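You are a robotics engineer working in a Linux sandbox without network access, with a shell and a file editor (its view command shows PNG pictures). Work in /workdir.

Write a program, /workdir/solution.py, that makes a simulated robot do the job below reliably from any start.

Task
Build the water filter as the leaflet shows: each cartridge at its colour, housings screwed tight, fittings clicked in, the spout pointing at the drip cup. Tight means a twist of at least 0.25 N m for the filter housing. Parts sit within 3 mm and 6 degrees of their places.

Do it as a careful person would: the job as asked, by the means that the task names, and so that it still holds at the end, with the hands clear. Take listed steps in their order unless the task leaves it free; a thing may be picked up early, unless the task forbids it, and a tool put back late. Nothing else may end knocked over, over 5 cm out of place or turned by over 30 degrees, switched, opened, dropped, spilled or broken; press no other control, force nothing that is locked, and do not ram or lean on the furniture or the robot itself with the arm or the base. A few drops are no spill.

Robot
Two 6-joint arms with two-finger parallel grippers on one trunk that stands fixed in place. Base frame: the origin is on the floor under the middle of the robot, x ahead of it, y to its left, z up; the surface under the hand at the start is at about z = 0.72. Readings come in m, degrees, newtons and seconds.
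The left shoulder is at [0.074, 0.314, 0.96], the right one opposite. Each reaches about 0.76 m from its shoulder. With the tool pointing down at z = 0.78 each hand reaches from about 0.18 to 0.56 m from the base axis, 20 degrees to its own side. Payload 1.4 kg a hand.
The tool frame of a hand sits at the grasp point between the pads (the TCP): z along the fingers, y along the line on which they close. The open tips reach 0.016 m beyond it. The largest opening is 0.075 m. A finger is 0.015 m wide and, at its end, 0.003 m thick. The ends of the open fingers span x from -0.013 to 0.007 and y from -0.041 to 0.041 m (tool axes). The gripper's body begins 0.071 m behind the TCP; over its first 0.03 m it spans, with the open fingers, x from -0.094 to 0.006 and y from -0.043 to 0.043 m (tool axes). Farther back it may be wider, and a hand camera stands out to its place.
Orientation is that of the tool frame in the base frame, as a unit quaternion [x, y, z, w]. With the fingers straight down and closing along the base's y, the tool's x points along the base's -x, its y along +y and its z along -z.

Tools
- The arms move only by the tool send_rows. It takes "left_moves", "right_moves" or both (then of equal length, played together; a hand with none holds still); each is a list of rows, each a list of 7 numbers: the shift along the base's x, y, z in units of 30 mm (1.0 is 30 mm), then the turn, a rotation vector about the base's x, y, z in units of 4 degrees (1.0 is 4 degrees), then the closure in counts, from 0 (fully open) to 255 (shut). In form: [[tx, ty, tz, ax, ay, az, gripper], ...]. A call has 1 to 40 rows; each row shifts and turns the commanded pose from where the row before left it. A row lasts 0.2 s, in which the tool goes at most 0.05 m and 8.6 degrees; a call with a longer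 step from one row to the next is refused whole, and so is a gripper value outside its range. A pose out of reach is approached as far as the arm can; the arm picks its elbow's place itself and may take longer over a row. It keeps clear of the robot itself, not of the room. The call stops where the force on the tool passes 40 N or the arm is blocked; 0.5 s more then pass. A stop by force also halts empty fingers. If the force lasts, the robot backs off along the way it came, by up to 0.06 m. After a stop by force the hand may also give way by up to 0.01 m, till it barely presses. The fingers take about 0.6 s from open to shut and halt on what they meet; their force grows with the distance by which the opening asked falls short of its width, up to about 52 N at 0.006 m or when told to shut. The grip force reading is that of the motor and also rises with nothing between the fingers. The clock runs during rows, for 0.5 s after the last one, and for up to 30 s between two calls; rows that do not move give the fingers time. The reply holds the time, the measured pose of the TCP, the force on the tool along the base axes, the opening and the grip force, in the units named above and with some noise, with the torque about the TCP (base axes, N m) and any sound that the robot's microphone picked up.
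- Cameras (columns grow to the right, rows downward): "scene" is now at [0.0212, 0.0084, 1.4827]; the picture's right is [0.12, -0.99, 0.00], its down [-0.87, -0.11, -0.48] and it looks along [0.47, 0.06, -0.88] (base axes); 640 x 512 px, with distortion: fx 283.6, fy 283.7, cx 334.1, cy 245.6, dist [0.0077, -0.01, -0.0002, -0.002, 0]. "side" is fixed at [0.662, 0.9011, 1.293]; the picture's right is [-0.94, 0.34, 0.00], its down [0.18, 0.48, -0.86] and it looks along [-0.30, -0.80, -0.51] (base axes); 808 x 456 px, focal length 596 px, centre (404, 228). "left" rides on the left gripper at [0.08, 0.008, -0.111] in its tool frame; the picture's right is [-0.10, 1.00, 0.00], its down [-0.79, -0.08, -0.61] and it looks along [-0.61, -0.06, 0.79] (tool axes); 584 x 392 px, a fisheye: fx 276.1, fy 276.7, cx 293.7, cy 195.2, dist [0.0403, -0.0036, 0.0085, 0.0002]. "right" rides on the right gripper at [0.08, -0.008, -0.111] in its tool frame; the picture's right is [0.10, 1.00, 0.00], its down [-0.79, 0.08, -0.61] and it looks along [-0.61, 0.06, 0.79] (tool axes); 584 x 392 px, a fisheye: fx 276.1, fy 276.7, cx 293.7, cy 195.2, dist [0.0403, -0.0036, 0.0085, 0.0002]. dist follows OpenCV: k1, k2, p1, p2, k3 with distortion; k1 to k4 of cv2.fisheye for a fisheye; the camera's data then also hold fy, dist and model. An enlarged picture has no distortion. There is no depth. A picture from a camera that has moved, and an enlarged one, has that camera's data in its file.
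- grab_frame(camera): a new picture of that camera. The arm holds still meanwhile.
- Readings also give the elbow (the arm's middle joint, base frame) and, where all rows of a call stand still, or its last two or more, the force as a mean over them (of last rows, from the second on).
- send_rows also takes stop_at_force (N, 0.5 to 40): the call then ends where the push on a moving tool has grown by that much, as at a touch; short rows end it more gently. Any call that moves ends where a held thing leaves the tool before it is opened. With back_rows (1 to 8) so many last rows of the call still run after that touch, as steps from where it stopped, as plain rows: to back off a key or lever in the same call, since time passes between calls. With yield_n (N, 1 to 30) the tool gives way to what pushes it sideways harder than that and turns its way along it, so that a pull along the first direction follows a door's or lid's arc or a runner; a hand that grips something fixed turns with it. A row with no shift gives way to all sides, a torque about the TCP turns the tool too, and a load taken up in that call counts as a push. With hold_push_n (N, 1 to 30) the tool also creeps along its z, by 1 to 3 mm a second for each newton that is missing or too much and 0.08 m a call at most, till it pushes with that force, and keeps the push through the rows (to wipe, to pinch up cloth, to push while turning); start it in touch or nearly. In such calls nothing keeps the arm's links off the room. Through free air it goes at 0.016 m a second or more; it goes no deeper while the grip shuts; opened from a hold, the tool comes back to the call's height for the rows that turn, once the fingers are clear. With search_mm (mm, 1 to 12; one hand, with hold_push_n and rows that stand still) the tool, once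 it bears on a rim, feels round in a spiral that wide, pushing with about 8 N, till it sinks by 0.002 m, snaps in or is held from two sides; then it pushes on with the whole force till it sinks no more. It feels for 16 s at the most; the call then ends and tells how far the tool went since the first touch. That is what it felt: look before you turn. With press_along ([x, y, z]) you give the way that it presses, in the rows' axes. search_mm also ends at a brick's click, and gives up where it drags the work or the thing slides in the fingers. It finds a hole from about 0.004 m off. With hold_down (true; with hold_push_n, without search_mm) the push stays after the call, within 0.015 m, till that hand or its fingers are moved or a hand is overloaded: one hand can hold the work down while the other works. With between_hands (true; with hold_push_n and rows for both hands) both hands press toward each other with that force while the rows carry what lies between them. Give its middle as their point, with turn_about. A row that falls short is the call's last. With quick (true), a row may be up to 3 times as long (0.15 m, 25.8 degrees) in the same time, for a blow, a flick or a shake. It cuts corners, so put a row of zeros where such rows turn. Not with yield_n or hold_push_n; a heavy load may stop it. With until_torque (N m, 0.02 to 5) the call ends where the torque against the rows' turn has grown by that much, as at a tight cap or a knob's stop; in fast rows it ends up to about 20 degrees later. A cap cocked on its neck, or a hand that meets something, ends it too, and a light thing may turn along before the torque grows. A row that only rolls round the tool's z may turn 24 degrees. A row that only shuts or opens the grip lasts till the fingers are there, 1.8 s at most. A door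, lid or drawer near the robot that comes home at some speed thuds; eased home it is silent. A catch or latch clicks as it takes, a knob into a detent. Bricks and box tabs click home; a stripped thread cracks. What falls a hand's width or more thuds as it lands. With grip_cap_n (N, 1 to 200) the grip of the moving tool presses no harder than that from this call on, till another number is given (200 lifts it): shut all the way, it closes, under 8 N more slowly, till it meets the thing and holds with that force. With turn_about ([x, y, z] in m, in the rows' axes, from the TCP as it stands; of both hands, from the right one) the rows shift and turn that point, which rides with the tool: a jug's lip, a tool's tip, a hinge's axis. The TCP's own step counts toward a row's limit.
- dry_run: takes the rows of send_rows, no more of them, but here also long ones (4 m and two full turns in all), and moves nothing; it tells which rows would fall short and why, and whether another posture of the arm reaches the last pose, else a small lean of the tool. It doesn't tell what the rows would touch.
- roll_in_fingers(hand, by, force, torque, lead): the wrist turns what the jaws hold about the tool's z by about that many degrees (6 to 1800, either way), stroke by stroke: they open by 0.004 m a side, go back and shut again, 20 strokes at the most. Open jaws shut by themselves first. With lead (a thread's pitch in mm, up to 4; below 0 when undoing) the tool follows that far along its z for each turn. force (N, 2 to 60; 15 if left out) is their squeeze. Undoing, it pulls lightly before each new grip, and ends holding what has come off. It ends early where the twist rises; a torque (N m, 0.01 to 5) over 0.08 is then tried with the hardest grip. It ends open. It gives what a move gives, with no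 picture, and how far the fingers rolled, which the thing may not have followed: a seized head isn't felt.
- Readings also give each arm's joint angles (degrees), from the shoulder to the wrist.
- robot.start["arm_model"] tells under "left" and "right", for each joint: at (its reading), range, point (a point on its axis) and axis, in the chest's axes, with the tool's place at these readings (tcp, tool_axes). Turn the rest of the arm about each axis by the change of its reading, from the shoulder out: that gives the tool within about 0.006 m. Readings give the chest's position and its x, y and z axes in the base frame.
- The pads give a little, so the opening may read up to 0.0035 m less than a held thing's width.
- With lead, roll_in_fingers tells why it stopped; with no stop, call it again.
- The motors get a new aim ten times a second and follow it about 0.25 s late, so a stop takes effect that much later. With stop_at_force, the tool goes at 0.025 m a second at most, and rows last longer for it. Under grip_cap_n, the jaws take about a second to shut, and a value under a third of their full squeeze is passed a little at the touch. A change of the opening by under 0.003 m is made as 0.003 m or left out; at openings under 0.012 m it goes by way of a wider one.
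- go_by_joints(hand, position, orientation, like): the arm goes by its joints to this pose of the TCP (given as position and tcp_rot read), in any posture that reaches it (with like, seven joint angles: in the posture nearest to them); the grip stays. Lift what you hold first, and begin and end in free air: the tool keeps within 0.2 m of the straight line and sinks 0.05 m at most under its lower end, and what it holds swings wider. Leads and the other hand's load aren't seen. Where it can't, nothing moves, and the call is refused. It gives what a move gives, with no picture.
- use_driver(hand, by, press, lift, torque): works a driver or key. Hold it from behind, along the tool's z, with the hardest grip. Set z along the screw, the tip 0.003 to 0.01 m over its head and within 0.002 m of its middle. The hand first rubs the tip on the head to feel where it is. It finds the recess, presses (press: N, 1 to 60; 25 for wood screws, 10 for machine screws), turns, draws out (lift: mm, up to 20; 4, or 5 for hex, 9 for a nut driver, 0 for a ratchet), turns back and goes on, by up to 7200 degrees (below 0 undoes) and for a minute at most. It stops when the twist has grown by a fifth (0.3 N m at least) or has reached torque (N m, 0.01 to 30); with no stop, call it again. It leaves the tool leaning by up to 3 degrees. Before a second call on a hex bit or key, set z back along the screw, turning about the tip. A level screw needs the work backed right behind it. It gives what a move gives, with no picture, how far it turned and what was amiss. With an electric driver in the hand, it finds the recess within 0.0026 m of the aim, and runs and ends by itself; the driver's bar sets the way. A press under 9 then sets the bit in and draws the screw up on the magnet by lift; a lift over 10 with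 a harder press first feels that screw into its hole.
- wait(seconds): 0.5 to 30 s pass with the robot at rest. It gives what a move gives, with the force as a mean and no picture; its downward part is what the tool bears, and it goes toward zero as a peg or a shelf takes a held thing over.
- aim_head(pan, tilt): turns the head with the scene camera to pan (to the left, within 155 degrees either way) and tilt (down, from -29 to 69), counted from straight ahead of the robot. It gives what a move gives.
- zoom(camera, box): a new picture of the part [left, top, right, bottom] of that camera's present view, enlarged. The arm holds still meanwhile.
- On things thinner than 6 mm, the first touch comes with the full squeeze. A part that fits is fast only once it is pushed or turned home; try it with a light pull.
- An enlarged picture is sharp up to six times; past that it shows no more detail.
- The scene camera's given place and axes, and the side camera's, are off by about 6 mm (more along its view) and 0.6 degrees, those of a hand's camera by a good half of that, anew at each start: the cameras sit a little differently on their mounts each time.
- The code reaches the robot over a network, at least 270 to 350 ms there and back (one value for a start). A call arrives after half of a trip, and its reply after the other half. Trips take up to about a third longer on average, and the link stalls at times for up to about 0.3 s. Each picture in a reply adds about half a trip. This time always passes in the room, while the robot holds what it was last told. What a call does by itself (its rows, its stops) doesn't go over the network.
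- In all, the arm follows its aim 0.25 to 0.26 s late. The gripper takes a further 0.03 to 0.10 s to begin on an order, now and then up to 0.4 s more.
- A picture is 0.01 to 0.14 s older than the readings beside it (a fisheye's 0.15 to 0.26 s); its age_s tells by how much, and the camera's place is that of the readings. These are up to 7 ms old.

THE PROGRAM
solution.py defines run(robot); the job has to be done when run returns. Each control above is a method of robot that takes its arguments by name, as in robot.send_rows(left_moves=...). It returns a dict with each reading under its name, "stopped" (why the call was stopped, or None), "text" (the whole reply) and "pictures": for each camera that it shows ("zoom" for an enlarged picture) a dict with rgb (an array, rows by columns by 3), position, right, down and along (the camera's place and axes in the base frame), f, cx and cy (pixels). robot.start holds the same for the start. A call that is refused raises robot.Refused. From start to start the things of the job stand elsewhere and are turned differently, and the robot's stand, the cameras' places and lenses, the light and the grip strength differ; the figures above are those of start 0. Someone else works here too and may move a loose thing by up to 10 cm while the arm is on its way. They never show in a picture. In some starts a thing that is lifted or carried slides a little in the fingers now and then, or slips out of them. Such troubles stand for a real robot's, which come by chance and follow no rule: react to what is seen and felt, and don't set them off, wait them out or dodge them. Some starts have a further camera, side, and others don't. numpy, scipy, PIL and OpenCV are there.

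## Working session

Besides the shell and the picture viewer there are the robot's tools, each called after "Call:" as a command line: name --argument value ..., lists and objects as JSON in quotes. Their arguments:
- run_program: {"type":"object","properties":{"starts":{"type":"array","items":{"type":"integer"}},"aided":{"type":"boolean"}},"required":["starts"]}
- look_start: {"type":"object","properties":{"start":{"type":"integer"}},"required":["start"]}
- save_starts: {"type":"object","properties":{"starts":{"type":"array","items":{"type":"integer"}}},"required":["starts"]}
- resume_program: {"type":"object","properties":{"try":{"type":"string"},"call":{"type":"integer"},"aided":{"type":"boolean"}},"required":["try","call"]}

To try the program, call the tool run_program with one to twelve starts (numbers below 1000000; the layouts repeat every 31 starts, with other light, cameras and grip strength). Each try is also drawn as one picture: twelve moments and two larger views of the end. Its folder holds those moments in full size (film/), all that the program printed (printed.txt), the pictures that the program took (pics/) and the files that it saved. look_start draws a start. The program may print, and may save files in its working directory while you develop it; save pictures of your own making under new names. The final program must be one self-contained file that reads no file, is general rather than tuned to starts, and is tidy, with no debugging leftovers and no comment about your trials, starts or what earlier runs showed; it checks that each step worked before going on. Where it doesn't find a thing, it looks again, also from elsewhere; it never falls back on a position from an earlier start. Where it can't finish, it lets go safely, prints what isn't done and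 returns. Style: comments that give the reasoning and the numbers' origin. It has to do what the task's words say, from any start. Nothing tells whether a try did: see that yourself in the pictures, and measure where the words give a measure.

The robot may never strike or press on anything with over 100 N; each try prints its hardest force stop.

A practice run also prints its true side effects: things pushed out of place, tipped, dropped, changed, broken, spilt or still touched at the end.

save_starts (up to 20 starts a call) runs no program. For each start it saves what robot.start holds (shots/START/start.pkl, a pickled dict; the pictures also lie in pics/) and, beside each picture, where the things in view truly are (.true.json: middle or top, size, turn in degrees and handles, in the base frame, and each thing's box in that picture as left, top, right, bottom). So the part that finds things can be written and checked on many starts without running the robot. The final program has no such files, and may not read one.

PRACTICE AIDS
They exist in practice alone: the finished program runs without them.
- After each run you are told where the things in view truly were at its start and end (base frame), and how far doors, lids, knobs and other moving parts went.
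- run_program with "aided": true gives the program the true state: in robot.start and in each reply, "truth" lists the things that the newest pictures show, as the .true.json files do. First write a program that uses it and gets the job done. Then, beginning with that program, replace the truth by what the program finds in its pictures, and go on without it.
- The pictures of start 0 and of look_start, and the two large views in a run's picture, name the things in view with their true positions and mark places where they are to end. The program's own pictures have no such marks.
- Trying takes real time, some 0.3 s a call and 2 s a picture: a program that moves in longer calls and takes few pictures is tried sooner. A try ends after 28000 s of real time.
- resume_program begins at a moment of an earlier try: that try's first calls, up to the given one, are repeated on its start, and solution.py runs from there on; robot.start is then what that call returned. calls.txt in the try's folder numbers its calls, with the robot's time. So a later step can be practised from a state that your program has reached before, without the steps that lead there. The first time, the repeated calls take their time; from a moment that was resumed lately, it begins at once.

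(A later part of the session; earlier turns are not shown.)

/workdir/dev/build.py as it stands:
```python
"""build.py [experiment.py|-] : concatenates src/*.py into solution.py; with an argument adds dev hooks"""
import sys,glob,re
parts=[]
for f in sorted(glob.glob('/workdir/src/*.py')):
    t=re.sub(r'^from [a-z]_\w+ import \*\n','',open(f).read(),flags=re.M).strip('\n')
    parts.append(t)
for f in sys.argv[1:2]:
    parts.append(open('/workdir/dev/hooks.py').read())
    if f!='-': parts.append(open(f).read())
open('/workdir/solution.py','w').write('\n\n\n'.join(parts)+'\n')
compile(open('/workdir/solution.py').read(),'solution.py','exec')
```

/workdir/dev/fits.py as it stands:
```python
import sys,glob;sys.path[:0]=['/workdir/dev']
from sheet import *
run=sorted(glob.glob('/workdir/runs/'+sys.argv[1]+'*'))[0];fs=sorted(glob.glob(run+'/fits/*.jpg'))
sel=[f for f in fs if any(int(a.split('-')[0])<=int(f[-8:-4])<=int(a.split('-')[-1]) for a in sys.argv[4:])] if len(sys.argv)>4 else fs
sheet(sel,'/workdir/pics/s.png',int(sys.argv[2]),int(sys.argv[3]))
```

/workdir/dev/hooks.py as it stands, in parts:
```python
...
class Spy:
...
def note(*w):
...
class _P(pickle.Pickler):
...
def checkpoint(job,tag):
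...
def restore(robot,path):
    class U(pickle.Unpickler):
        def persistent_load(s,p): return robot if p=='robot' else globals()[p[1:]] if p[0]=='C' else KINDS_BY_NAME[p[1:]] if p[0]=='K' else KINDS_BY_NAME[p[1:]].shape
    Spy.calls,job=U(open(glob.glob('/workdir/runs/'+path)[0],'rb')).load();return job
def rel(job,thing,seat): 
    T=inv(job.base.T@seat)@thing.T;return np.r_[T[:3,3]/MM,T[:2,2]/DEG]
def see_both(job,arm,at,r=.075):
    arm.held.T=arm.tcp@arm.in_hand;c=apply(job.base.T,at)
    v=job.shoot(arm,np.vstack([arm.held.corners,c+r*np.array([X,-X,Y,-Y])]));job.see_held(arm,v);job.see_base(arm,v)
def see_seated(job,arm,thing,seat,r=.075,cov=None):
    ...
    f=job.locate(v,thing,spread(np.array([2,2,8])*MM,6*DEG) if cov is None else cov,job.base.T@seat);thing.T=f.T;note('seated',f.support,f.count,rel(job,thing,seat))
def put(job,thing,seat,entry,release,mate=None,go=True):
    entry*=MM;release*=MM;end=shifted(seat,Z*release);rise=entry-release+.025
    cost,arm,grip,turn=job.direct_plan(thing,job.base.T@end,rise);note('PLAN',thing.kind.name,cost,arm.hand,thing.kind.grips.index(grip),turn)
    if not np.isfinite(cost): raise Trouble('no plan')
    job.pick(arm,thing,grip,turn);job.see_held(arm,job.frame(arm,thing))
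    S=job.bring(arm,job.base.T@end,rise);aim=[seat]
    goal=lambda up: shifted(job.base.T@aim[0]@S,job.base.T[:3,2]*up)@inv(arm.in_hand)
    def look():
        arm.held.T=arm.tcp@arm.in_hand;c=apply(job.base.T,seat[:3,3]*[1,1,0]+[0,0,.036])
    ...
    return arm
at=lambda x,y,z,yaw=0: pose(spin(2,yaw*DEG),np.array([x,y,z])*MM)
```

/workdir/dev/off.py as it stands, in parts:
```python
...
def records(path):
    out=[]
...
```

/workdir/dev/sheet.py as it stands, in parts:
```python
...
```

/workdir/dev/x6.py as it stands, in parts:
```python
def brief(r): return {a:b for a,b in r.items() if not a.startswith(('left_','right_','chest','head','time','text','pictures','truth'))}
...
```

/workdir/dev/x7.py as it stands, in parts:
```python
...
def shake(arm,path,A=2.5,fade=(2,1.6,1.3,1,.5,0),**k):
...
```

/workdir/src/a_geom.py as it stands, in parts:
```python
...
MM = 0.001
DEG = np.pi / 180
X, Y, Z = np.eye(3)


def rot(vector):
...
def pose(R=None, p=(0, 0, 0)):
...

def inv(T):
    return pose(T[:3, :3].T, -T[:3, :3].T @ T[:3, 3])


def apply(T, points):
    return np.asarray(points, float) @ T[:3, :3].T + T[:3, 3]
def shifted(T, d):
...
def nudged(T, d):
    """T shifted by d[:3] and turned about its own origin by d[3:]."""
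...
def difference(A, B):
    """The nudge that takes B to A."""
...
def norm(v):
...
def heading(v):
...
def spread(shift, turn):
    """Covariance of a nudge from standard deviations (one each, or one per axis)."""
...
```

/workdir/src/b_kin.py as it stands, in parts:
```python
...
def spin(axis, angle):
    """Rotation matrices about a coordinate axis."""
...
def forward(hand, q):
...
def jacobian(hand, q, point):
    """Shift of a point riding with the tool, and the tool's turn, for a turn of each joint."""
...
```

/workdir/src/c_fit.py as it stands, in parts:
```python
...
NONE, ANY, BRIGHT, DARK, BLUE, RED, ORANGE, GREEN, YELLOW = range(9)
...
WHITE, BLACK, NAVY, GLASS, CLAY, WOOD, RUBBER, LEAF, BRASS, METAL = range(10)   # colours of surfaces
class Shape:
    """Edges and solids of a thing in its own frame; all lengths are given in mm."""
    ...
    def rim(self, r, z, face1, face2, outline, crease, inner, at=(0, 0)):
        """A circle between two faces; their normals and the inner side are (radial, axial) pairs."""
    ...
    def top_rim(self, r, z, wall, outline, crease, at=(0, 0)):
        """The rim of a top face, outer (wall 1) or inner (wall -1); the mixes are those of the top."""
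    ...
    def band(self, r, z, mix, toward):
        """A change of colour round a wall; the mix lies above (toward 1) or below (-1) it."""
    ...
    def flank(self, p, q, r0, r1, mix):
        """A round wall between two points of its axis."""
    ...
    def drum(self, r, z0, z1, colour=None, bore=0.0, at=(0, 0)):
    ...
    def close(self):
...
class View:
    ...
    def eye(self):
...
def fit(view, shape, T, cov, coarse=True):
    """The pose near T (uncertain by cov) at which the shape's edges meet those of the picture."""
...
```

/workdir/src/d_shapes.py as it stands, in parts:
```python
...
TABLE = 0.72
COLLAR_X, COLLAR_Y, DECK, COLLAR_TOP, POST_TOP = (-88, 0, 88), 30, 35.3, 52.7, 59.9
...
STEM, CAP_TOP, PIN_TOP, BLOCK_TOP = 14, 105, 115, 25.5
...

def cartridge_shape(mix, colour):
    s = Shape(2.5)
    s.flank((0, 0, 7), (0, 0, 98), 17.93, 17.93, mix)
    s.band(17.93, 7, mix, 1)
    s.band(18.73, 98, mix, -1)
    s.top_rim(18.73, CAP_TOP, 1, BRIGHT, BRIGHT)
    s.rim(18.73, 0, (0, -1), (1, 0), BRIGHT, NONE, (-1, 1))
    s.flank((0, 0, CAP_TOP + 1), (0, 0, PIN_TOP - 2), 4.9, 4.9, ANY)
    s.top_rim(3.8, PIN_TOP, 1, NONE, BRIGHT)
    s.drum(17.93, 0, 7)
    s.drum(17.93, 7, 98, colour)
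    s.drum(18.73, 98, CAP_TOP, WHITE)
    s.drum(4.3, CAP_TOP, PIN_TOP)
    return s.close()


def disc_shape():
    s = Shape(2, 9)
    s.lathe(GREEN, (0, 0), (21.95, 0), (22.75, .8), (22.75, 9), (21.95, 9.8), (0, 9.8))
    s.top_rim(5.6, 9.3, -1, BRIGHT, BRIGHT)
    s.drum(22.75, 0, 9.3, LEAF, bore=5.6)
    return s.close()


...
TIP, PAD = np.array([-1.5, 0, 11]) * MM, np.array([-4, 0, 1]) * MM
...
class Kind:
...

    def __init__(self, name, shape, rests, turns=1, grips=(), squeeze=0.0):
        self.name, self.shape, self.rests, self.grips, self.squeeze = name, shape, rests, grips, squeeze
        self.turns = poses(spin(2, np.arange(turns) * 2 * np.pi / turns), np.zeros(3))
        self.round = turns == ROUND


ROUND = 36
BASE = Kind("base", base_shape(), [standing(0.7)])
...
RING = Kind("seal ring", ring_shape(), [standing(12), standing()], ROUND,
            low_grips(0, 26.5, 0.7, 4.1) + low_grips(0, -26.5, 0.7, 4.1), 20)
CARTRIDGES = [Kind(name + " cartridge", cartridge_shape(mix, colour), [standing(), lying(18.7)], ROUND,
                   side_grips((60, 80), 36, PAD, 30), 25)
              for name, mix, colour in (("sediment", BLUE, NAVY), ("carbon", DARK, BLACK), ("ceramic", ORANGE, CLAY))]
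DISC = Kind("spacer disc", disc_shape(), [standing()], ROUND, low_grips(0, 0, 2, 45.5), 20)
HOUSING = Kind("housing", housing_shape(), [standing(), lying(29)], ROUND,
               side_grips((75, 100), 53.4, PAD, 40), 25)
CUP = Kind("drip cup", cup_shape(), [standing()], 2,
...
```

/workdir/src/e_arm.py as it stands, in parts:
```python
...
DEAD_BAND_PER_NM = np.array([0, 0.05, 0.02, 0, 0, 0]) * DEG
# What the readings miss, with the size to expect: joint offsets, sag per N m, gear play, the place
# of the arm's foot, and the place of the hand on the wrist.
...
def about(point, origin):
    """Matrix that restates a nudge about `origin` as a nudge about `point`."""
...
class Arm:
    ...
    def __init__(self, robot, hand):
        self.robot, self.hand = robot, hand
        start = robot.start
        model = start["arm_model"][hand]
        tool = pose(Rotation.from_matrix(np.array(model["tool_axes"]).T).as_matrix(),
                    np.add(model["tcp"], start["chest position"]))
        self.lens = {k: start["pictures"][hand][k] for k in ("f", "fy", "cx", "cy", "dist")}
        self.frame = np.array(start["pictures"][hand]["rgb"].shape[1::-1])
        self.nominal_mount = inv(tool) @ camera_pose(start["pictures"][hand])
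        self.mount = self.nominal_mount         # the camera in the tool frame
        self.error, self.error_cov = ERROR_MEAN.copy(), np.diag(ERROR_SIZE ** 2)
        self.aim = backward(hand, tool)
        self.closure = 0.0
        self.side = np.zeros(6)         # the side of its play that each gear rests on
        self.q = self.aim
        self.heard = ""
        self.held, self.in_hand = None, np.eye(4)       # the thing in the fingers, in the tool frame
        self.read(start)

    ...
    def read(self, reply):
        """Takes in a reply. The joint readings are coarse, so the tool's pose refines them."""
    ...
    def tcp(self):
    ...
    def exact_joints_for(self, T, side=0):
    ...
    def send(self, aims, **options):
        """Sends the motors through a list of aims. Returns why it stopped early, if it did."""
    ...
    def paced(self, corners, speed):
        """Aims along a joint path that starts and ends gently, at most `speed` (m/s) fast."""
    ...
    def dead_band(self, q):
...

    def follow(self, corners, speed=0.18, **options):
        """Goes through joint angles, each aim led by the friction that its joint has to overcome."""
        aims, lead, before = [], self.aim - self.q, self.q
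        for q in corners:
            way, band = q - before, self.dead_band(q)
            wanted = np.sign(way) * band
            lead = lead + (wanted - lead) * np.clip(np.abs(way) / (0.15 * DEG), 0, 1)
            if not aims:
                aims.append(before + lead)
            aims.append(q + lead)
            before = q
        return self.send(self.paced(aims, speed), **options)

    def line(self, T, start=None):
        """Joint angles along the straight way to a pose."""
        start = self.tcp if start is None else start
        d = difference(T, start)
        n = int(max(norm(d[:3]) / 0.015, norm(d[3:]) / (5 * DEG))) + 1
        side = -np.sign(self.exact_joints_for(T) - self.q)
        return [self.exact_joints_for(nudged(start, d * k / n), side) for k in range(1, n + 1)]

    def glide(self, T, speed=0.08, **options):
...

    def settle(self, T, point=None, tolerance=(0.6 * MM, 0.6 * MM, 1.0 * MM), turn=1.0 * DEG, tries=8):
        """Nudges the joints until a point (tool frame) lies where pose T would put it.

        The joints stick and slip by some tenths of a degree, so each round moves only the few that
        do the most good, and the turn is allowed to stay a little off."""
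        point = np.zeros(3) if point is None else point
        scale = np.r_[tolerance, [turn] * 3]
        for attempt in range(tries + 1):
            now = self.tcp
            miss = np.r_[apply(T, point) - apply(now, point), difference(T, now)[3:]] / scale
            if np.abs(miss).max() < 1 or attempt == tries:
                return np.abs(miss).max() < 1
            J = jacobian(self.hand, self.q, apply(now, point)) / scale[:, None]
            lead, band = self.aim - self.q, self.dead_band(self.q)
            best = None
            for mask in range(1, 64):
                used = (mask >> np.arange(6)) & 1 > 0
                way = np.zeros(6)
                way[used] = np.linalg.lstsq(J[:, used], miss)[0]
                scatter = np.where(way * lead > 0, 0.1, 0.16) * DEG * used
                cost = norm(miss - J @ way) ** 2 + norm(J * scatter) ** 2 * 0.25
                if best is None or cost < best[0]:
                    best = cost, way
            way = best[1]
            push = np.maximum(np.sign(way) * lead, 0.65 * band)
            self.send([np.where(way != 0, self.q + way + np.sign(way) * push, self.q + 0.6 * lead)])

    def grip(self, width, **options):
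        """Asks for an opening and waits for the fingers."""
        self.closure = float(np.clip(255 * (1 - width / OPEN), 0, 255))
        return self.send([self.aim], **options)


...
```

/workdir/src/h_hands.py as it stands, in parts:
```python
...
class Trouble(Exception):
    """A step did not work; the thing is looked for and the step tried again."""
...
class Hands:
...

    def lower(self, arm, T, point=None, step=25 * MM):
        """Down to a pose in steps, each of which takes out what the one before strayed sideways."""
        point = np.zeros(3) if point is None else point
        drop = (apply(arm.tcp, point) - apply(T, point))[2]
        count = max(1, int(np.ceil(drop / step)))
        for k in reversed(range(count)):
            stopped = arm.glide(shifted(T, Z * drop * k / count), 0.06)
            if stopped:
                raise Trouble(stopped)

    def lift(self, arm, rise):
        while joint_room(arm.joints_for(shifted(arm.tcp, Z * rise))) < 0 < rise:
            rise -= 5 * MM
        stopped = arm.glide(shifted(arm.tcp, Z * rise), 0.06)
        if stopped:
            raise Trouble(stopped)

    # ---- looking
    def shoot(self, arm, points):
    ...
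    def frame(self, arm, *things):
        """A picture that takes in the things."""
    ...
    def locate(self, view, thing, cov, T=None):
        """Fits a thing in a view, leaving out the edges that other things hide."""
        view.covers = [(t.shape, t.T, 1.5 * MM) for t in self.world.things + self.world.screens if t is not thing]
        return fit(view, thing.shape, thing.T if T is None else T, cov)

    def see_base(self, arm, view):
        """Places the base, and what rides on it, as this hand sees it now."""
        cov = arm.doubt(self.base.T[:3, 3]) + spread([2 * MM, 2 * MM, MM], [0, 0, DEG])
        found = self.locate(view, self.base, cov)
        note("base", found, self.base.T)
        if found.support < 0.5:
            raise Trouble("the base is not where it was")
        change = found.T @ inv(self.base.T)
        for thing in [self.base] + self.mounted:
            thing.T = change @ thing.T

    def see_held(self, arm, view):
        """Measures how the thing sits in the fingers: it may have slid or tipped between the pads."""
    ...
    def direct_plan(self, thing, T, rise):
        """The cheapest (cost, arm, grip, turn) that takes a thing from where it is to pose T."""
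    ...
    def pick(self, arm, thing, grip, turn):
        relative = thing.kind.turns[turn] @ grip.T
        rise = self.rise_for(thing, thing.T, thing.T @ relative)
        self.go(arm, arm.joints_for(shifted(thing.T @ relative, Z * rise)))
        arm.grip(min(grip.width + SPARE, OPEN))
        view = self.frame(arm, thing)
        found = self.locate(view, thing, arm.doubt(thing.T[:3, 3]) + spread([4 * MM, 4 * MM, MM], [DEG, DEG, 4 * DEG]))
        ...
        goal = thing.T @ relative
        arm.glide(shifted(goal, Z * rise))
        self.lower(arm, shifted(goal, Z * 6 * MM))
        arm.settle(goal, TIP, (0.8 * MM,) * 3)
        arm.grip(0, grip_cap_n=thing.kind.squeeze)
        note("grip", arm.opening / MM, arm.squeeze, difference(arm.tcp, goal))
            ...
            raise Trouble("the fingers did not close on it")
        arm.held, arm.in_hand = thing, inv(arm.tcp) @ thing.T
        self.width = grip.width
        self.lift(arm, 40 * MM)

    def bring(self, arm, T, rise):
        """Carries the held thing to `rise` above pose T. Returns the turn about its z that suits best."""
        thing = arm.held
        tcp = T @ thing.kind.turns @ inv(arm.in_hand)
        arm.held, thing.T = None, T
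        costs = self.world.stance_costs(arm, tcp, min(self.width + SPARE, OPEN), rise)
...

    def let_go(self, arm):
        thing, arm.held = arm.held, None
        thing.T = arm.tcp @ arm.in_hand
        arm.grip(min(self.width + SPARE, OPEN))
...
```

```bash
cd /workdir && python3 - <<'EOF'
import re
p='src/d_shapes.py';s=open(p).read()
a=s.index('def cartridge_shape');b=s.index('def disc_shape')
s=s[:a]+'''def cartridge_shape(mix, colour):
    s = Shape(2.5)
    s.flank((0, 0, 7), (0, 0, 98), 18.2, 18.2, mix)
    s.band(18.2, 7, mix, 1)
    s.band(18.8, 97.9, mix, -1)
    s.top_rim(18.85, CAP_TOP, 1, ANY, ANY)
    s.rim(18.8, 0, (0, -1), (1, 0), ANY, NONE, (-1, 1))
    s.flank((0, 0, CAP_TOP + 1), (0, 0, PIN_TOP - 2), 4.85, 4.85, ANY)
    s.top_rim(3.7, PIN_TOP, 1, NONE, BRIGHT)
    s.drum(18, 0, 7)
    s.drum(18, 7, 98, colour)
    s.drum(18.7, 98, CAP_TOP, WHITE)
    s.drum(4.3, CAP_TOP, PIN_TOP)
    return s.close()


'''+s[b:]
open(p,'w').write(s)

p='src/e_arm.py';s=open(p).read()
s=s.replace('''# What the readings miss,''','''STIFFNESS = np.array([80, 80, 80, 20, 10, 10.0])    # N m for a radian of lead
# What the readings miss,''')
s=s.replace('''        self.q = self.aim
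        self.heard''','''        self.q = self.aim
        # The lead that holds the arm in place: six steady parts, and the weight in the hand (N).
        self.bias, self.bias_cov = np.zeros(7), np.diag(np.r_[[0.15 * DEG] * 6, 0] ** 2)
        self.heard''')
a=s.index('    def follow(');b=s.index('    def line(')
s=s[:a]+'''    def lead_for(self, q, wrench, point=None):
        """The lead with which the joints exert a force and a torque at a point (the TCP if none)."""
        point = forward(self.hand, q)[:3, 3] if point is None else point
        return jacobian(self.hand, q, point).T @ wrench / STIFFNESS

    def bias_rows(self, q):
        return np.column_stack([np.eye(6), self.lead_for(q, np.eye(6)[2])])

    def follow(self, corners, speed=0.18, **options):
        """Goes through joint angles, each aim led by the friction that its joint has to overcome."""
        aims, before = [], self.q
        lead = self.aim - self.q - self.bias_rows(before) @ self.bias
        for q in corners:
            way = q - before
            lead = lead + (np.sign(way) * self.dead_band(q) - lead) * np.clip(np.abs(way) / (0.15 * DEG), 0, 1)
            aims += [p + lead + self.bias_rows(p) @ self.bias for p in ([q] if aims else [before, q])]
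            before = q
        return self.send(self.paced(aims, speed), **options)

'''+s[b:]
a=s.index('    def settle(');b=s.index('    def grip(')
s=s[:a]+'''    def shake(self, path, **options):
        """Goes through poses, one a row, while the aims swing across the dead band and then die away.

        Friction would stop the tool up to 8 mm short; shaken, it lands within 1 mm, and a part that
        is held slips into its hole from about 2 mm off."""
        joints = [self.exact_joints_for(T) for T in path]
        sizes = [2.5] * len(joints) + [2, 1.6, 1.3, 1, 0.5, 0]
        joints += joints[-1:] * 6
        swing = self.dead_band(self.q) * [1, -1, 1, -1, -1, 1]      # signs that keep the tool quiet
        stopped = self.send([q + self.bias_rows(q) @ self.bias + swing * size * (-1) ** (len(sizes) - k)
                             for k, (q, size) in enumerate(zip(joints, sizes))], **options)
        self.side = np.zeros(6)
        return stopped

    def ease_to(self, T, pace=4 * MM):
        """A shaken move along a straight line, by `pace` a row."""
        start = self.tcp
        d = difference(T, start)
        n = int(np.clip(max(norm(d[:3]) / pace, norm(d[3:]) / (2 * DEG)), 2, 30))
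        return self.shake([nudged(start, d * min(k / n, 1)) for k in range(1, n + 3)])

    def land(self, T):
        """Eases to a pose in free air and learns the bias from where that ends (a Kalman step)."""
        stopped = self.ease_to(T)
        H, P = self.bias_rows(self.q), self.bias_cov + np.diag(np.r_[[0.05 * DEG] * 6, 0] ** 2)
        gain = P @ H.T @ np.linalg.inv(H @ P @ H.T + np.eye(6) * (0.12 * DEG) ** 2)
        miss = self.exact_joints_for(T) - self.q
        if not stopped and np.abs(miss).max() < 3 * DEG:
            self.bias, self.bias_cov = self.bias + gain @ miss, P - gain @ H @ P
        return stopped

    def hold(self, thing):
        """Notes that a thing is in the fingers now, or none."""
        self.held = thing
        self.bias[6], self.bias_cov[6], self.bias_cov[:, 6] = 0, 0, 0
        if thing:
            self.in_hand = inv(self.tcp) @ thing.T
            self.bias[6] = thing.kind.weight
            self.bias_cov[6, 6] = (0.1 + 0.5 * thing.kind.weight) ** 2

'''+s[b:]
open(p,'w').write(s)

p='src/d_shapes.py';s=open(p).read()
s=s.replace('grips=(), squeeze=0.0):','grips=(), squeeze=0.0, weight=0.1):').replace('''        self.round = turns == ROUND''','''        self.round, self.weight = turns == ROUND, weight''')
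s=s.replace("PAD, 30), 25)","PAD, 30), 25, 1.0)").replace("PAD, 40), 25)","PAD, 40), 25, 1.0)")
open(p,'w').write(s)

p='src/h_hands.py';s=open(p).read()
a=s.index('    def lower(');b=s.index('    def lift(')
s=s[:a]+'''    def done(self, stopped):
        if stopped:
            raise Trouble(stopped)

    def settle(self, arm, T, point, tolerance):
        """Lands at a pose in free air, until a point of the tool frame is where that pose puts it."""
        for _ in range(4):
            self.done(arm.land(T))
            miss = apply(arm.tcp, point) - apply(T, point)
            note("land", miss / MM, arm.bias[:6] / DEG, arm.bias[6])
            if norm(miss * [1, 1, 0.6]) < tolerance:
                break

'''+s[b:]
s=s.replace('''        stopped = arm.glide(shifted(arm.tcp, Z * rise), 0.06)
        if stopped:
            raise Trouble(stopped)
''','''        self.done(arm.ease_to(shifted(arm.tcp, Z * rise), 6 * MM))
''')
s=s.replace('''        return fit(view, thing.shape, thing.T if T is None else T, cov)
''','''        T = thing.T if T is None else T
        found = fit(view, thing.shape, T, cov)
        for wider in (1.5, 2.5):
            if found.support < 0.7:
                found = max(found, fit(view, thing.shape, T, cov * wider ** 2), key=lambda f: f.support)
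        return found
''')
s=s.replace('''        found = self.locate(view, self.base, cov)
''','''        level = pose(spin(2, heading(self.base.T[:3, 0])), [*self.base.T[:2, 3], TABLE]) @ BASE.rests[0]
        found = self.locate(view, self.base, cov, level)
''')
a=s.index('        arm.glide(shifted(goal, Z * rise))');b=s.index('        arm.grip(0, grip_cap_n')
s=s[:a]+'''        self.settle(arm, shifted(goal, Z * (rise - 10 * MM)), TIP, 2.5 * MM)
        self.done(arm.ease_to(goal))
        if norm(apply(arm.tcp, TIP) - apply(goal, TIP)) > 1.6 * MM:
            self.done(arm.ease_to(goal))
'''+s[b:]
s=s.replace("        arm.held, arm.in_hand = thing, inv(arm.tcp) @ thing.T\n","        arm.hold(thing)\n")
s=s.replace('''        thing, arm.held = arm.held, None
''','''        thing = arm.held
        arm.hold(None)
''')
open(p,'w').write(s)

p='dev/hooks.py';s=open(p).read()
a=s.index('def put(');b=s.index('at=lambda')
s=s[:a]+'''def brief(r): return {a:b for a,b in r.items() if not a.startswith(('left_','right_','left j','right j','chest','head','time','text','pictures','truth'))}
class Put:
    def __init__(s,job,thing,seat,entry,mate=None,arm=None):
        s.job,s.thing,s.seat,s.entry,s.mate=job,thing,seat,entry*MM,mate;s.aim=seat;s.arm=arm;s.S=np.eye(4)
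    def fetch(s):
        job,thing=s.job,s.thing;rise=s.entry+.025
        cost,arm,grip,turn=job.direct_plan(thing,job.base.T@s.seat,rise+.005);note('PLAN',thing.kind.name,cost,arm.hand,thing.kind.grips.index(grip),turn);s.arm=arm
        if not np.isfinite(cost): raise Trouble('no plan')
        job.pick(arm,thing,grip,turn);job.see_held(arm,job.frame(arm,thing));s.S=job.bring(arm,job.base.T@s.seat,rise);return s
    def goal(s,up,off=(0,0)): B=s.job.base.T;return shifted(B@s.aim@s.S,B[:3,:3]@np.r_[off,up])@inv(s.arm.in_hand)
    def look(s,mate=True):
        job,arm,seat=s.job,s.arm,s.seat
        arm.held.T=arm.tcp@arm.in_hand;c=apply(job.base.T,seat[:3,3]*[1,.3,0]+[0,0,.03])
        v=job.shoot(arm,np.vstack([arm.held.corners,c+.08*np.array([X,-X,Y,-Y])]));job.see_held(arm,v);job.see_base(arm,v)
        if s.mate and mate:
            m=s.mate;f=job.locate(v,m,spread(np.array([.7,.7,.5])*MM,1.2*DEG),job.base.T@at(seat[0,3]/MM,COLLAR_Y,DECK));m.T=f.T
            top=apply(inv(job.base.T)@f.T,Z*.11);s.aim=pose(seat[:3,:3],[top[0],top[1],seat[2,3]]);note('mate',f.support,(s.aim-seat)[:2,3]/MM)
        s.state('seen')
    def state(s,tag): s.thing.T=s.arm.tcp@s.arm.in_hand;r=rel(s.job,s.thing,s.aim);note(tag,r,s.arm.force);return r[2]*MM
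    def enter(s,entry=None,depth=.009):
        job,arm=s.job,s.arm;entry=s.entry if entry is None else entry
        for attempt in range(5):
            s.look();job.settle(arm,s.goal(entry+.01),arm.in_hand[:3,3],1.5*MM)
            if attempt==0: s.look(entry+.01>s.entry and not(s.mate and entry<.02))
            if depth<=0: arm.ease_to(s.goal(entry),2*MM);s.state('at');return
            R=.0015*min(attempt,2);n=18+6*min(attempt,2)
            arm.shake([s.goal(entry+.007-(.007+depth)*k/n,R*min(1,k/(n*.5),(n-k)/3)*np.array([np.cos(k*.7),np.sin(k*.7)])) for k in range(1,n+1)])
            if s.state('entered')<entry-min(.0035,depth*.5): return
            job.lift(arm,.015)
        raise Trouble('stuck')
    def down(s,h): s.arm.ease_to(s.goal(h));return s.state('down')
    def leave(s): s.job.let_go(s.arm);see_seated(s.job,s.arm,s.thing,s.seat,.09);s.job.mounted.append(s.thing)
'''+s[b:]
s=s.replace("Spy.calls,job=U(open(glob.glob('/workdir/runs/'+path)[0],'rb')).load();return job","""Spy.calls,job=U(open(glob.glob('/workdir/runs/'+path)[0],'rb')).load()
    for t in job.world.things: t.shape=t.kind.shape
    for a in job.arms.values():
        if not hasattr(a,'bias_cov'): a.bias,a.bias_cov=np.zeros(7),np.diag(np.r_[[0.15*DEG]*6,0]**2)
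    return job""")
open(p,'w').write(s)
EOF
cat > dev/x8.py <<'EOF'
def run(robot):
    robot=Spy(robot);job=restore(robot,'017_start0/ck_carts.pkl');of=lambda k:[t for t in job.world.things if t.kind is k]
    for x,k,thing in zip(COLLAR_X,CARTRIDGES,of(DISC)[::-1]):
        p=Put(job,thing,at(x,COLLAR_Y,DECK+CAP_TOP),10,of(k)[0]).fetch();p.enter();p.leave()
    checkpoint(job,'discs')
    p=Put(job,of(HOUSING)[1],at(0,COLLAR_Y,DECK+4),111,of(CARTRIDGES[1])[0]).fetch();p.enter();p.mate=None;p.aim=p.seat
    p.down(.03);p.enter(.0134,.012);p.look();job.S=p.S;checkpoint(job,'housing')
EOF
python3 dev/build.py dev/x8.py
```

```text
(no output)
```

Call:
resume_program --try "017_start0" --call 280

```text
start 0: the program crashed; ended at 614 s after 91 calls; force stops 0; side effects: filter housing is still touched; picture: runs/022_start0/film.png
truly, at the start (base frame, m): water filter base middle [0.483, 0.079, 0.75], turned -94.0 degrees; seal ring middle [0.312, 0.158, 0.734], turned -81.0 degrees; sediment cartridge middle [0.304, 0.233, 0.777], turned 176.0 degrees; spacer disc middle [0.322, -0.364, 0.725], turned -51.0 degrees; seal ring middle [0.326, 0.071, 0.734], turned -81.0 degrees; carbon cartridge middle [0.484, 0.269, 0.777], turned -87.0 degrees; spacer disc middle [0.408, -0.328, 0.725], turned 30.0 degrees; seal ring middle [0.339, -0.015, 0.734], turned -81.0 degrees; ceramic cartridge middle [0.578, 0.317, 0.777], turned 89.0 degrees; spacer disc middle [0.502, -0.12, 0.725], turned 43.0 degrees; drip cup middle [0.264, -0.138, 0.73], turned -113.0 degrees; drip grid middle [0.282, 0.417, 0.733], turned 81.0 degrees; filter housing middle [0.355, 0.361, 0.785], turned -84.0 degrees; filter housing middle [0.463, 0.343, 0.785],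 turned -71.0 degrees; filter housing middle [0.663, 0.407, 0.748], turned -4.0 degrees; inlet nipple middle [0.606, -0.161, 0.73], turned 82.0 degrees
truly, at the end (base frame, m): water filter base middle [0.483, 0.079, 0.75], turned -94.0 degrees; seal ring middle [0.52, 0.164, 0.758], turned 169.0 degrees; sediment cartridge middle [0.519, 0.164, 0.813], turned 126.0 degrees; spacer disc middle [0.505, -0.011, 0.866], turned 67.0 degrees; seal ring middle [0.513, 0.075, 0.758], turned -27.0 degrees; carbon cartridge middle [0.513, 0.076, 0.813], turned -114.0 degrees; spacer disc middle [0.513, 0.076, 0.866], turned 47.0 degrees; seal ring middle [0.506, -0.011, 0.758], turned -161.0 degrees; ceramic cartridge middle [0.506, -0.011, 0.813], turned 25.0 degrees; spacer disc middle [0.52, 0.164, 0.866], turned 46.0 degrees; drip cup middle [0.264, -0.138, 0.73], turned -113.0 degrees; drip grid middle [0.282, 0.417, 0.733], turned 81.0 degrees; filter housing middle [0.355, 0.361, 0.785], turned -84.0 degrees; filter housing middle [0.492, 0.096, 0.994], turned -144.0 degrees; filter housing middle [0.663, 0.407, 0.748], turned -4.0 degrees; inlet nipple middle [0.606, -0.161, 0.73], turned 82.0 degrees
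checkpoint discs call 346
Traceback (most recent call last):
  File "solution.py", line 1533, in run
    p=Put(job,of(HOUSING)[1],at(0,COLLAR_Y,DECK+4),111,of(CARTRIDGES[1])[0]).fetch();p.enter();p.mate=None;p.aim=p.seat
                                                                                     ~~~~~~~^^
  File "solution.py", line 1518, in enter
    arm.shake([s.goal(entry+.007-(.007+depth)*k/n,R*min(1,k/(n*.5),(n-k)/3)*np.array([np.cos(k*.7),np.sin(k*.7)])) for k in range(1,n+1)])
    ~~~~~~~~~^^^^^^^^^^^^^^^^^^^^^^^^^^^^^^^^^^^^^^^^^^^^^^^^^^^^^^^^^^^^^^^^^^^^^^^^^^^^^^^^^^^^^^^^^^^^^^^^^^^^^^^^^^^^^^^^^^^^^^^^^^^^^
  File "solution.py", line 1020, in shake
    stopped = self.send([q + self.bias_rows(q) @ self.bias + swing * size * (-1) ** (len(sizes) - k)
  File "solution.py", line 1445, in _s
    a0,q0=self.aim,self.q;r=_send(self,aims,**k);pickle.dump(dict(call=Spy.calls,hand=self.hand,aim0=a0,q0=q0,aims=np.array(aims),aim=self.aim,q=self.q,force=self.force,torque=self.torque,opening=self.opening,squeeze=self.squeeze,held=self.held and self.held.kind.name,who=sys._getframe(1).f_code.co_name,stop=r),open('moves.pkl','ab'));return r
                            ~~~~~^^^^^^^^^^^^^^^
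  File "solution.py", line 953, in send
    reply = self.robot.send_rows(**{self.hand + "_moves": rows}, **options)
  File "solution.py", line 1427, in g
    r=f(**k);Spy.calls+=1;Spy.t=r.get('time_s',Spy.t)
Refused: row 1 steps farther than a row can; nothing moved
```

```bash
cd /workdir && cut -c1-200 runs/022_start0/notes.txt | grep -v "base sup 0.[89]\|held sup 0.[89]\|held sup 1"; python3 dev/fits.py 022 4 400 347-400
```

```text
#280 0s PLAN spacer disc 1.07 left 6 32
#284 395s pick sup 0.82 n 95 sh 1.00 [ 3.53 -0.58 -0.88  0.3   0.58  0.  ]
#285 399s land [-2.53  2.24 -4.71] [ 0.02 -0.01 -0.54  0.17  0.06 -0.13] 0.0
#286 402s land [ 1.32 -0.18  3.77] [ 0.01  0.06 -0.34 -0.02 -0.02 -0.11] 0.0
#287 405s land [-1.49  0.46 -2.79] [ 0.02 -0.06 -0.27 -0.13  0.04 -0.07] 0.0
#290 413s grip 44.5 19.5 [ 0.87 -0.06  2.45 -0.15 -0.05 -0.15]
#295 423s mate 0.84 [0.32 1.66]
#295 423s seen [ 1.68 -1.45 34.2   0.16 -0.97] [ 6.7 -4.3  0.2]
#296 427s land [ 2.27 -0.5   1.37] [-0.03 -0.13 -0.09 -0.15  0.14 -0.14] 0.08
#297 430s land [-1.52  1.33 -0.96] [-0.04 -0.09 -0.16 -0.2   0.09 -0.13] 0.11
#298 432s land [1.31 0.16 0.75] [-0.08 -0.11 -0.13 -0.14  0.14 -0.19] 0.09
#299 432s seen [ 0.18  0.49 20.9  -0.17  0.08] [ 1.1 -0.3 -0.4]
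#300 439s entered [-0.31 -0.62  0.98 -0.01  0.09] [-2.7  0.6 -0.6]
#303 443s seated 1.0 78 [-0.12  2.77 -0.04  0.04  0.94]
#303 443s PLAN spacer disc 0.73 right 6 0
#307 451s pick sup 0.82 n 94 sh 1.00 [ 3.62  0.78  0.15 -0.64  0.3  -0.  ]
#308 455s land [-2.63 -0.78 -1.46] [ 0.16 -0.04 -0.22  0.05 -0.03  0.03] 0.0
#309 458s land [-0.6   0.5  -0.26] [ 0.16 -0.04 -0.34  0.22 -0.1   0.02] 0.0
#311 463s grip 44.6 19.4 [ 0.    0.32  0.26 -0.08 -0.04  0.09]
#316 475s mate 0.86 [-0.35  0.49]
#316 475s seen [-0.74 -0.8  34.19 -0.33  0.37] [3.6 2.6 2.6]
#317 478s land [-1.16  2.4   1.26] [ 0.02 -0.06 -0.18  0.12  0.05 -0.03] 0.11
#318 481s land [-1.87 -2.38 -3.78] [ 0.04  0.04 -0.62  0.33  0.05  0.03] 0.11
#319 484s land [-1.05 -0.89 -4.35] [ 0.05  0.   -0.83  0.48  0.01 -0.01] 0.13
#320 487s land [-0.69  0.02  2.  ] [ 0.04  0.15 -1.02  0.59  0.02 -0.08] 0.1
#321 487s seen [ 0.35 -0.41 22.14  0.16 -0.09] [4.2 3.6 0.5]
#322 493s entered [-1.26  0.6   1.57  0.08 -0.03] [4.7 3.6 1.2]
#325 498s seated 1.0 80 [-0.66  1.22 -0.84 -0.58  0.52]
#325 498s PLAN spacer disc 0.72 right 5 33
#329 506s pick sup 0.96 n 97 sh 1.00 [ 2.13 -0.91  0.54 -0.04  0.25 -0.  ]
#330 510s land [ 3.44 -0.84  0.85] [ 0.11  0.07 -0.76  0.5  -0.    0.08] 0.0
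#331 512s land [ 2.14 -1.06 -0.29] [ 0.17 -0.06 -0.61  0.53  0.02  0.14] 0.0
#334 521s grip 44.3 18.3 [ 1.94 -0.4   0.43 -0.2   0.08  0.04]
#339 532s mate 0.83 [-0.76 -0.6 ]
#339 532s seen [ 3.35  1.84 35.12 -0.04  0.08] [-11.6  -7.7  -2.8]
#340 536s land [-2.61 -0.63 -1.85] [ 0.14  0.04 -0.96  0.73  0.02  0.06] 0.09
#341 538s land [-0.92  0.24  0.53] [ 0.11  0.07 -1.03  0.79  0.03  0.05] 0.08
#342 538s seen [ 0.23 -0.5  19.97 -0.3   0.39] [3.7 2.8 0.8]
#343 545s entered [ 0.21  0.25  5.98 -0.47  0.35] [3.8 2.3 0.2]
#346 550s seated 0.95 96 [ 2.87 -0.52 -1.02 -2.32  0.26]
#346 550s PLAN housing 1.16 left 42 13
#350 559s pick sup 0.70 n 218 sh 0.98 [-1.71  0.7  -0.34  0.19  0.6   0.  ]
#351 562s land [0.99 0.86 1.54] [-0.14 -0.06 -0.06 -0.16  0.15 -0.21] 0.0
#353 568s grip 53.6 24.3 [ 0.1  -0.09 -0.14 -0.11 -0.17  0.05]
#355 572s held sup 0.74 n 207 sh 0.88 [ 0.38 -0.94  0.22 -0.03 -0.39  0.06]
#358 579s held sup 0.79 n 206 sh 0.87 [ 0.12  0.15  0.07 -0.02 -0.21 -0.04]
#358 579s base sup 1.00 n 30 sh 0.06 [ 1.2   0.22 -0.37  0.02  0.01 -0.01]
#358 579s mate 0.91 [-2.06 -6.55]
#358 579s seen [ -2.6    3.51 142.     0.19   1.91] [-5.1  3.3 -3.6]
#359 582s land [0.4  0.97 4.92] [-0.14 -0.06 -0.06 -0.16  0.15 -0.21] 1.0
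#360 585s land [0.   1.29 3.07] [-0.14 -0.06 -0.06 -0.16  0.15 -0.21] 1.0
#361 588s land [-0.18  1.42  4.01] [-0.14 -0.06 -0.06 -0.16  0.15 -0.21] 1.0
#362 591s land [1.12 1.17 4.1 ] [-0.14 -0.06 -0.06 -0.16  0.15 -0.21] 1.0
#363 591s held sup 0.74 n 206 sh 0.87 [-0.18  0.06  0.02  0.03  0.07  0.  ]
#363 591s base sup 1.00 n 24 sh 0.05 [-0.14  1.    0.16 -0.04  0.02 -0.06]
#363 591s mate 0.75 [ -3.39 -11.26]
#363 591s seen [ -1.2    7.06 139.4   -0.84   0.56] [ 2.9 -1.7 -0.5]
#364 597s entered [ -3.63  -3.84 126.45   0.44   5.73] [-5.6  3.5 -4.1]
#366 600s held sup 0.70 n 207 sh 0.88 [ 0.25 -0.28 -0.22 -0.11  0.06  0.01]
#366 600s base sup 1.00 n 36 sh 0.07 [-0.38 -0.42  0.09 -0.01  0.03 -0.11]
#366 600s mate 0.8 [-10.51 -25.61]
#366 600s seen [ -0.81   6.12 148.89  -0.43   5.65] [-0.8  0.3 -2.2]
#367 605s land [ 0.03  3.24 15.2 ] [-0.14 -0.06 -0.06 -0.16  0.15 -0.21] 1.0
#368 608s land [ 1.06  3.32 16.74] [-0.14 -0.06 -0.06 -0.16  0.15 -0.21] 1.0
#369 611s land [ 1.02  2.31 16.38] [-0.14 -0.06 -0.06 -0.16  0.15 -0.21] 1.0
#370 614s land [ 1.7   2.89 17.91] [-0.14 -0.06 -0.06 -0.16  0.15 -0.21] 1.0
```

View /workdir/pics/s.png

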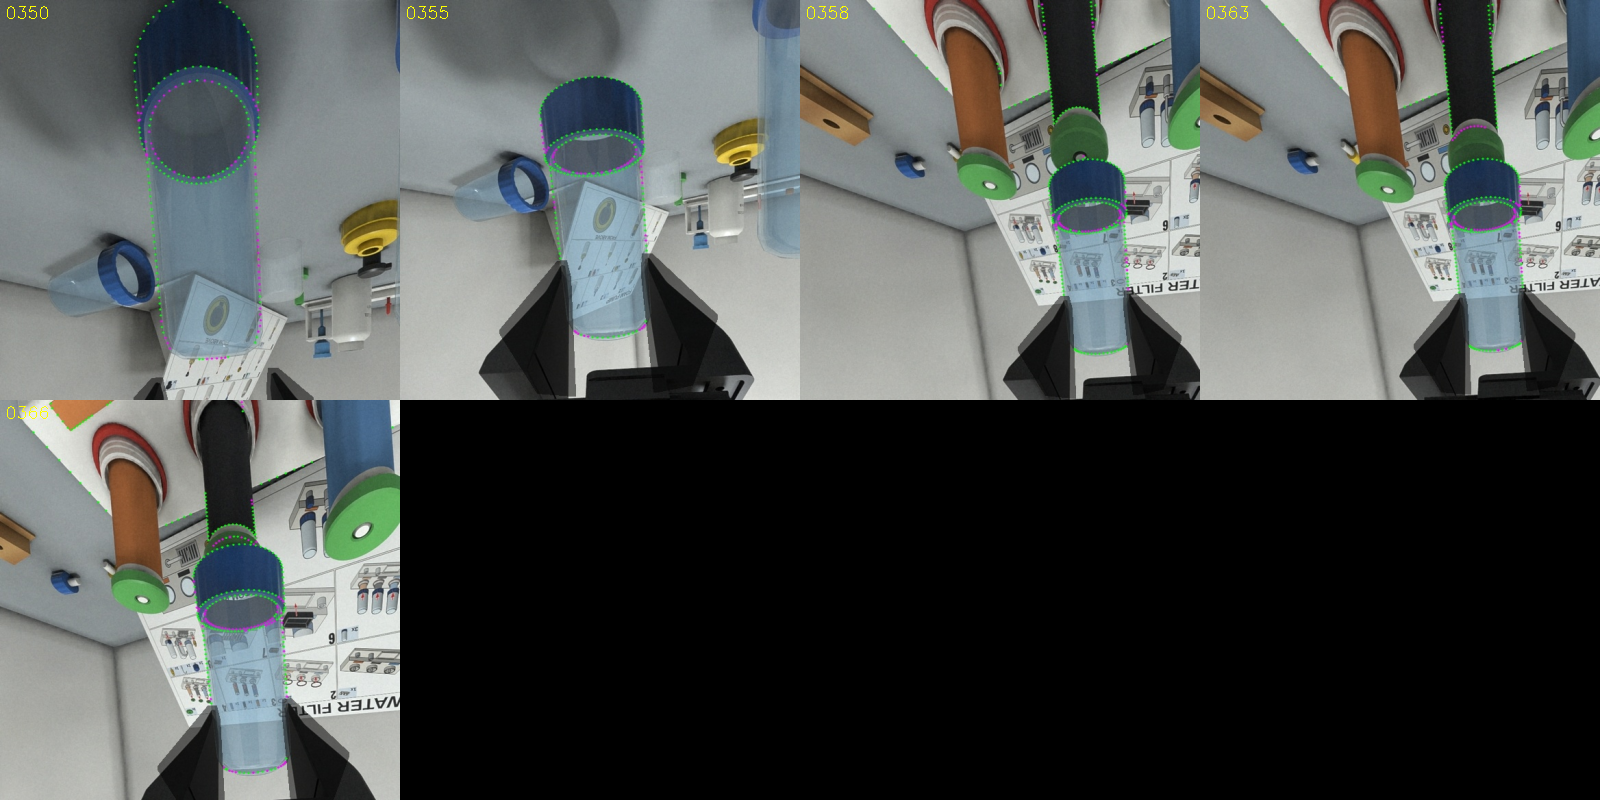

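```bash
cd /workdir && cat > /tmp/a.py <<'EOF'
import sys;sys.path[:0]=['/workdir/dev']
from off import *
for m in records('022*/moves.pkl'):
    if m['call'] in (351,354,357,359,360,362,364,365,367,370): print(m['call'],m['q']/DEG,(m['aim']-m['q'])/DEG,m['force'],forward('left',m['q'])[:3,3])
import pickle
s=pickle.load(open('/workdir/shots/0/start.pkl','rb'));print([j['range'] for j in s['arm_model']['left']['joints']])
EOF
python3 /tmp/a.py; ls runs/022_start0/film
```

```text
351 [-10.    17.84  35.38   2.29  52.09 -52.41] [-0.25  0.02  0.07 -0.21  0.18 -0.26] [-0.8 -0.6  0.7] [0.46 0.34 0.87]
354 [-10.23  18.6   36.52   0.62  52.38 -52.89] [-0.07 -0.07 -0.63 -0.36  0.38  0.06] [-0.9  1.5 -1.1] [0.46 0.34 0.86]
357 [-29.76  10.18  16.31   3.22  10.68  -7.88] [-0.47  0.58 -0.94 -0.74 -0.17  0.14] [-5.1  3.3 -3.6] [0.5  0.07 1.01]
359 [-29.91   8.58  20.69  -1.42  11.61  -8.5 ] [-0.33 -0.27 -0.26 -0.98  0.44  0.02] [ 0.7 -1.1 -1. ] [0.5  0.08 1.  ]
360 [-30.03   8.76  20.8   -1.51  11.79  -8.29] [-0.2  -0.45 -0.37 -0.88  0.26 -0.18] [-2.6  1.3 -2.2] [0.5  0.08 1.  ]
362 [-29.91   8.72  20.78  -1.71  11.69  -8.38] [-0.32 -0.41 -0.35 -0.69  0.36 -0.1 ] [ 2.9 -1.7 -0.5] [0.5  0.08 1.  ]
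364 [-28.59  11.28  16.22   6.12   7.29  -7.2 ] [-0.16 -0.15 -0.74 -0.47  0.44 -0.29] [-5.6  3.5 -4.1] [0.5  0.08 0.99]
365 [-28.44  10.5   13.74   9.7    7.08  -7.13] [-0.27 -0.31 -0.52 -0.9   0.4  -0.28] [-0.8  0.3 -2.2] [0.5  0.08 1.  ]
367 [-29.25   2.72  19.33   6.01  10.9   -7.58] [-0.12 -0.28 -0.68 -0.91  0.3  -0.27] [-1.8  2.2 -2.1] [0.48 0.09 1.04]
370 [-29.22   2.68  19.01   6.    11.    -7.61] [-0.15 -0.25 -0.37 -0.9   0.21 -0.24] [ 3.  -1.2  1. ] [0.49 0.09 1.04]
00_388s.png
01_411s.png
02_433s.png
03_433s.png
04_457s.png
05_484s.png
06_510s.png
07_538s.png
08_568s.png
09_568s.png
10_600s.png
11_614s.pngTraceback (most recent call last):
  File "/tmp/a.py", line 6, in <module>
    s=pickle.load(open('/workdir/shots/0/start.pkl','rb'));print([j['range'] for j in s['arm_model']['left']['joints']])
                                                                                      ~~~~~~~~~~~~~~~~~~~~~~^^^^^^^^^^
KeyError: 'joints'
```

```bash
cd /workdir && python3 - <<'EOF'
p='src/a_geom.py';s=open(p).read()
s=s.replace('''def inv(T):
    return pose(T[:3, :3].T, -T[:3, :3].T @ T[:3, 3])


''','').replace("X, Y, Z = np.eye(3)\n","X, Y, Z = np.eye(3)\ninv = np.linalg.inv\n")
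open(p,'w').write(s)
import glob
for p in glob.glob('src/*.py'):
    if 'a_geom' in p: continue
    s=open(p).read();open(p,'w').write(s.replace('np.linalg.inv(','inv('))
p='src/h_hands.py';s=open(p).read()
s=s.replace('''        if found.support < 0.5:
            raise Trouble("the base is not where it was")
        change = found.T @ inv(self.base.T)
        for thing in [self.base] + self.mounted:
            thing.T = change @ thing.T
''','''        if found.support < 0.5 and found.count > 40:
            raise Trouble("the base is not where it was")
        change = found.T @ inv(self.base.T)
        for thing in [self.base] + self.mounted:
            thing.T = change @ thing.T
        return found.cov
''')
open(p,'w').write(s)
p='dev/hooks.py';s=open(p).read()
s=s.replace("for t in job.world.things: t.shape=t.kind.shape","for t in job.world.things: t.shape=t.kind.shape;t.T=pose(Rotation.from_matrix(t.T[:3,:3]).as_matrix(),t.T[:3,3])")
s=s.replace("job.see_held(arm,v);job.see_base(arm,v)\n        if s.mate and mate:","job.see_held(arm,v);cov=job.see_base(arm,v)\n        if s.mate and mate:")
s=s.replace("m=s.mate;f=job.locate(v,m,spread(np.array([.7,.7,.5])*MM,1.2*DEG),job.base.T@at(seat[0,3]/MM,COLLAR_Y,DECK));m.T=f.T","""m=s.mate;T=job.base.T@at(seat[0,3]/MM,COLLAR_Y,DECK+(0 if m.kind is not DISC else CAP_TOP));M=about(T[:3,3],job.base.T[:3,3])
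            f=job.locate(v,m,M@cov@M.T+spread(np.array([.5,.5,.3] if m.kind is not DISC else [2,2,.3])*MM,1.2*DEG),T);m.T=f.T""")
s=s.replace("top=apply(inv(job.base.T)@f.T,Z*.11)","top=apply(inv(job.base.T)@f.T,Z*(.11 if m.kind is not DISC else .005))")
open(p,'w').write(s)
EOF
cat > dev/x8.py <<'EOF'
def run(robot):
    robot=Spy(robot);job=restore(robot,'022_start0/ck_discs.pkl');of=lambda k:[t for t in job.world.things if t.kind is k]
    job.base.T=pose(spin(2,-94.2*DEG),[.483,.079,.7207])
    for x,k,d in zip(COLLAR_X,CARTRIDGES,of(DISC)[::-1]): of(k)[0].T=job.base.T@at(x,COLLAR_Y,DECK);d.T=job.base.T@at(x,COLLAR_Y,DECK+CAP_TOP)
    for x,r in zip(COLLAR_X,of(RING)): r.T=job.base.T@at(x,COLLAR_Y,DECK)
    p=Put(job,of(HOUSING)[1],at(0,COLLAR_Y,DECK+4),111,of(DISC)[1]).fetch();p.enter();p.mate=None;p.aim=p.seat
    p.down(.03);p.enter(.0134,.012);p.look();job.S=p.S;checkpoint(job,'housing')
EOF
python3 dev/build.py dev/x8.py
```

```text
(no output)
```

Call:
resume_program --try "022_start0" --call 346

```text
start 0: the program ran to its end; ended at 607 s after 22 calls; force stops 0; side effects: filter housing is still touched; picture: runs/023_start0/film.png
truly, at the start (base frame, m): water filter base middle [0.483, 0.079, 0.75], turned -94.0 degrees; seal ring middle [0.312, 0.158, 0.734], turned -81.0 degrees; sediment cartridge middle [0.304, 0.233, 0.777], turned 176.0 degrees; spacer disc middle [0.322, -0.364, 0.725], turned -51.0 degrees; seal ring middle [0.326, 0.071, 0.734], turned -81.0 degrees; carbon cartridge middle [0.484, 0.269, 0.777], turned -87.0 degrees; spacer disc middle [0.408, -0.328, 0.725], turned 30.0 degrees; seal ring middle [0.339, -0.015, 0.734], turned -81.0 degrees; ceramic cartridge middle [0.578, 0.317, 0.777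], turned 89.0 degrees; spacer disc middle [0.502, -0.12, 0.725], turned 43.0 degrees; drip cup middle [0.264, -0.138, 0.73], turned -113.0 degrees; drip grid middle [0.282, 0.417, 0.733], turned 81.0 degrees; filter housing middle [0.355, 0.361, 0.785], turned -84.0 degrees; filter housing middle [0.463, 0.343, 0.785], turned -71.0 degrees; filter housing middle [0.663, 0.407, 0.748], turned -4.0 degrees; inlet nipple middle [0.606, -0.161, 0.73], turned 82.0 degrees
truly, at the end (base frame, m): water filter base middle [0.483, 0.079, 0.75], turned -94.0 degrees; seal ring middle [0.52, 0.164, 0.758], turned 169.0 degrees; sediment cartridge middle [0.519, 0.164, 0.813], turned 126.0 degrees; spacer disc middle [0.506, -0.011, 0.866], turned 67.0 degrees; seal ring middle [0.513, 0.075, 0.758], turned -27.0 degrees; carbon cartridge middle [0.513, 0.076, 0.813], turned -114.0 degrees; spacer disc middle [0.513, 0.076, 0.866], turned 47.0 degrees; seal ring middle [0.506, -0.011, 0.758], turned -161.0 degrees; ceramic cartridge middle [0.506, -0.011, 0.813], turned 26.0 degrees; spacer disc middle [0.519, 0.164, 0.866], turned 46.0 degrees; drip cup middle [0.264, -0.138, 0.73], turned -113.0 degrees; drip grid middle [0.282, 0.417, 0.733], turned 81.0 degrees; filter housing middle [0.355, 0.361, 0.785], turned -84.0 degrees; filter housing middle [0.513, 0.076, 0.833], turned -133.0 degrees; filter housing middle [0.663, 0.407, 0.748], turned -4.0 degrees; inlet nipple middle [0.606, -0.161, 0.73], turned 82.0 degrees
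checkpoint housing call 368
```

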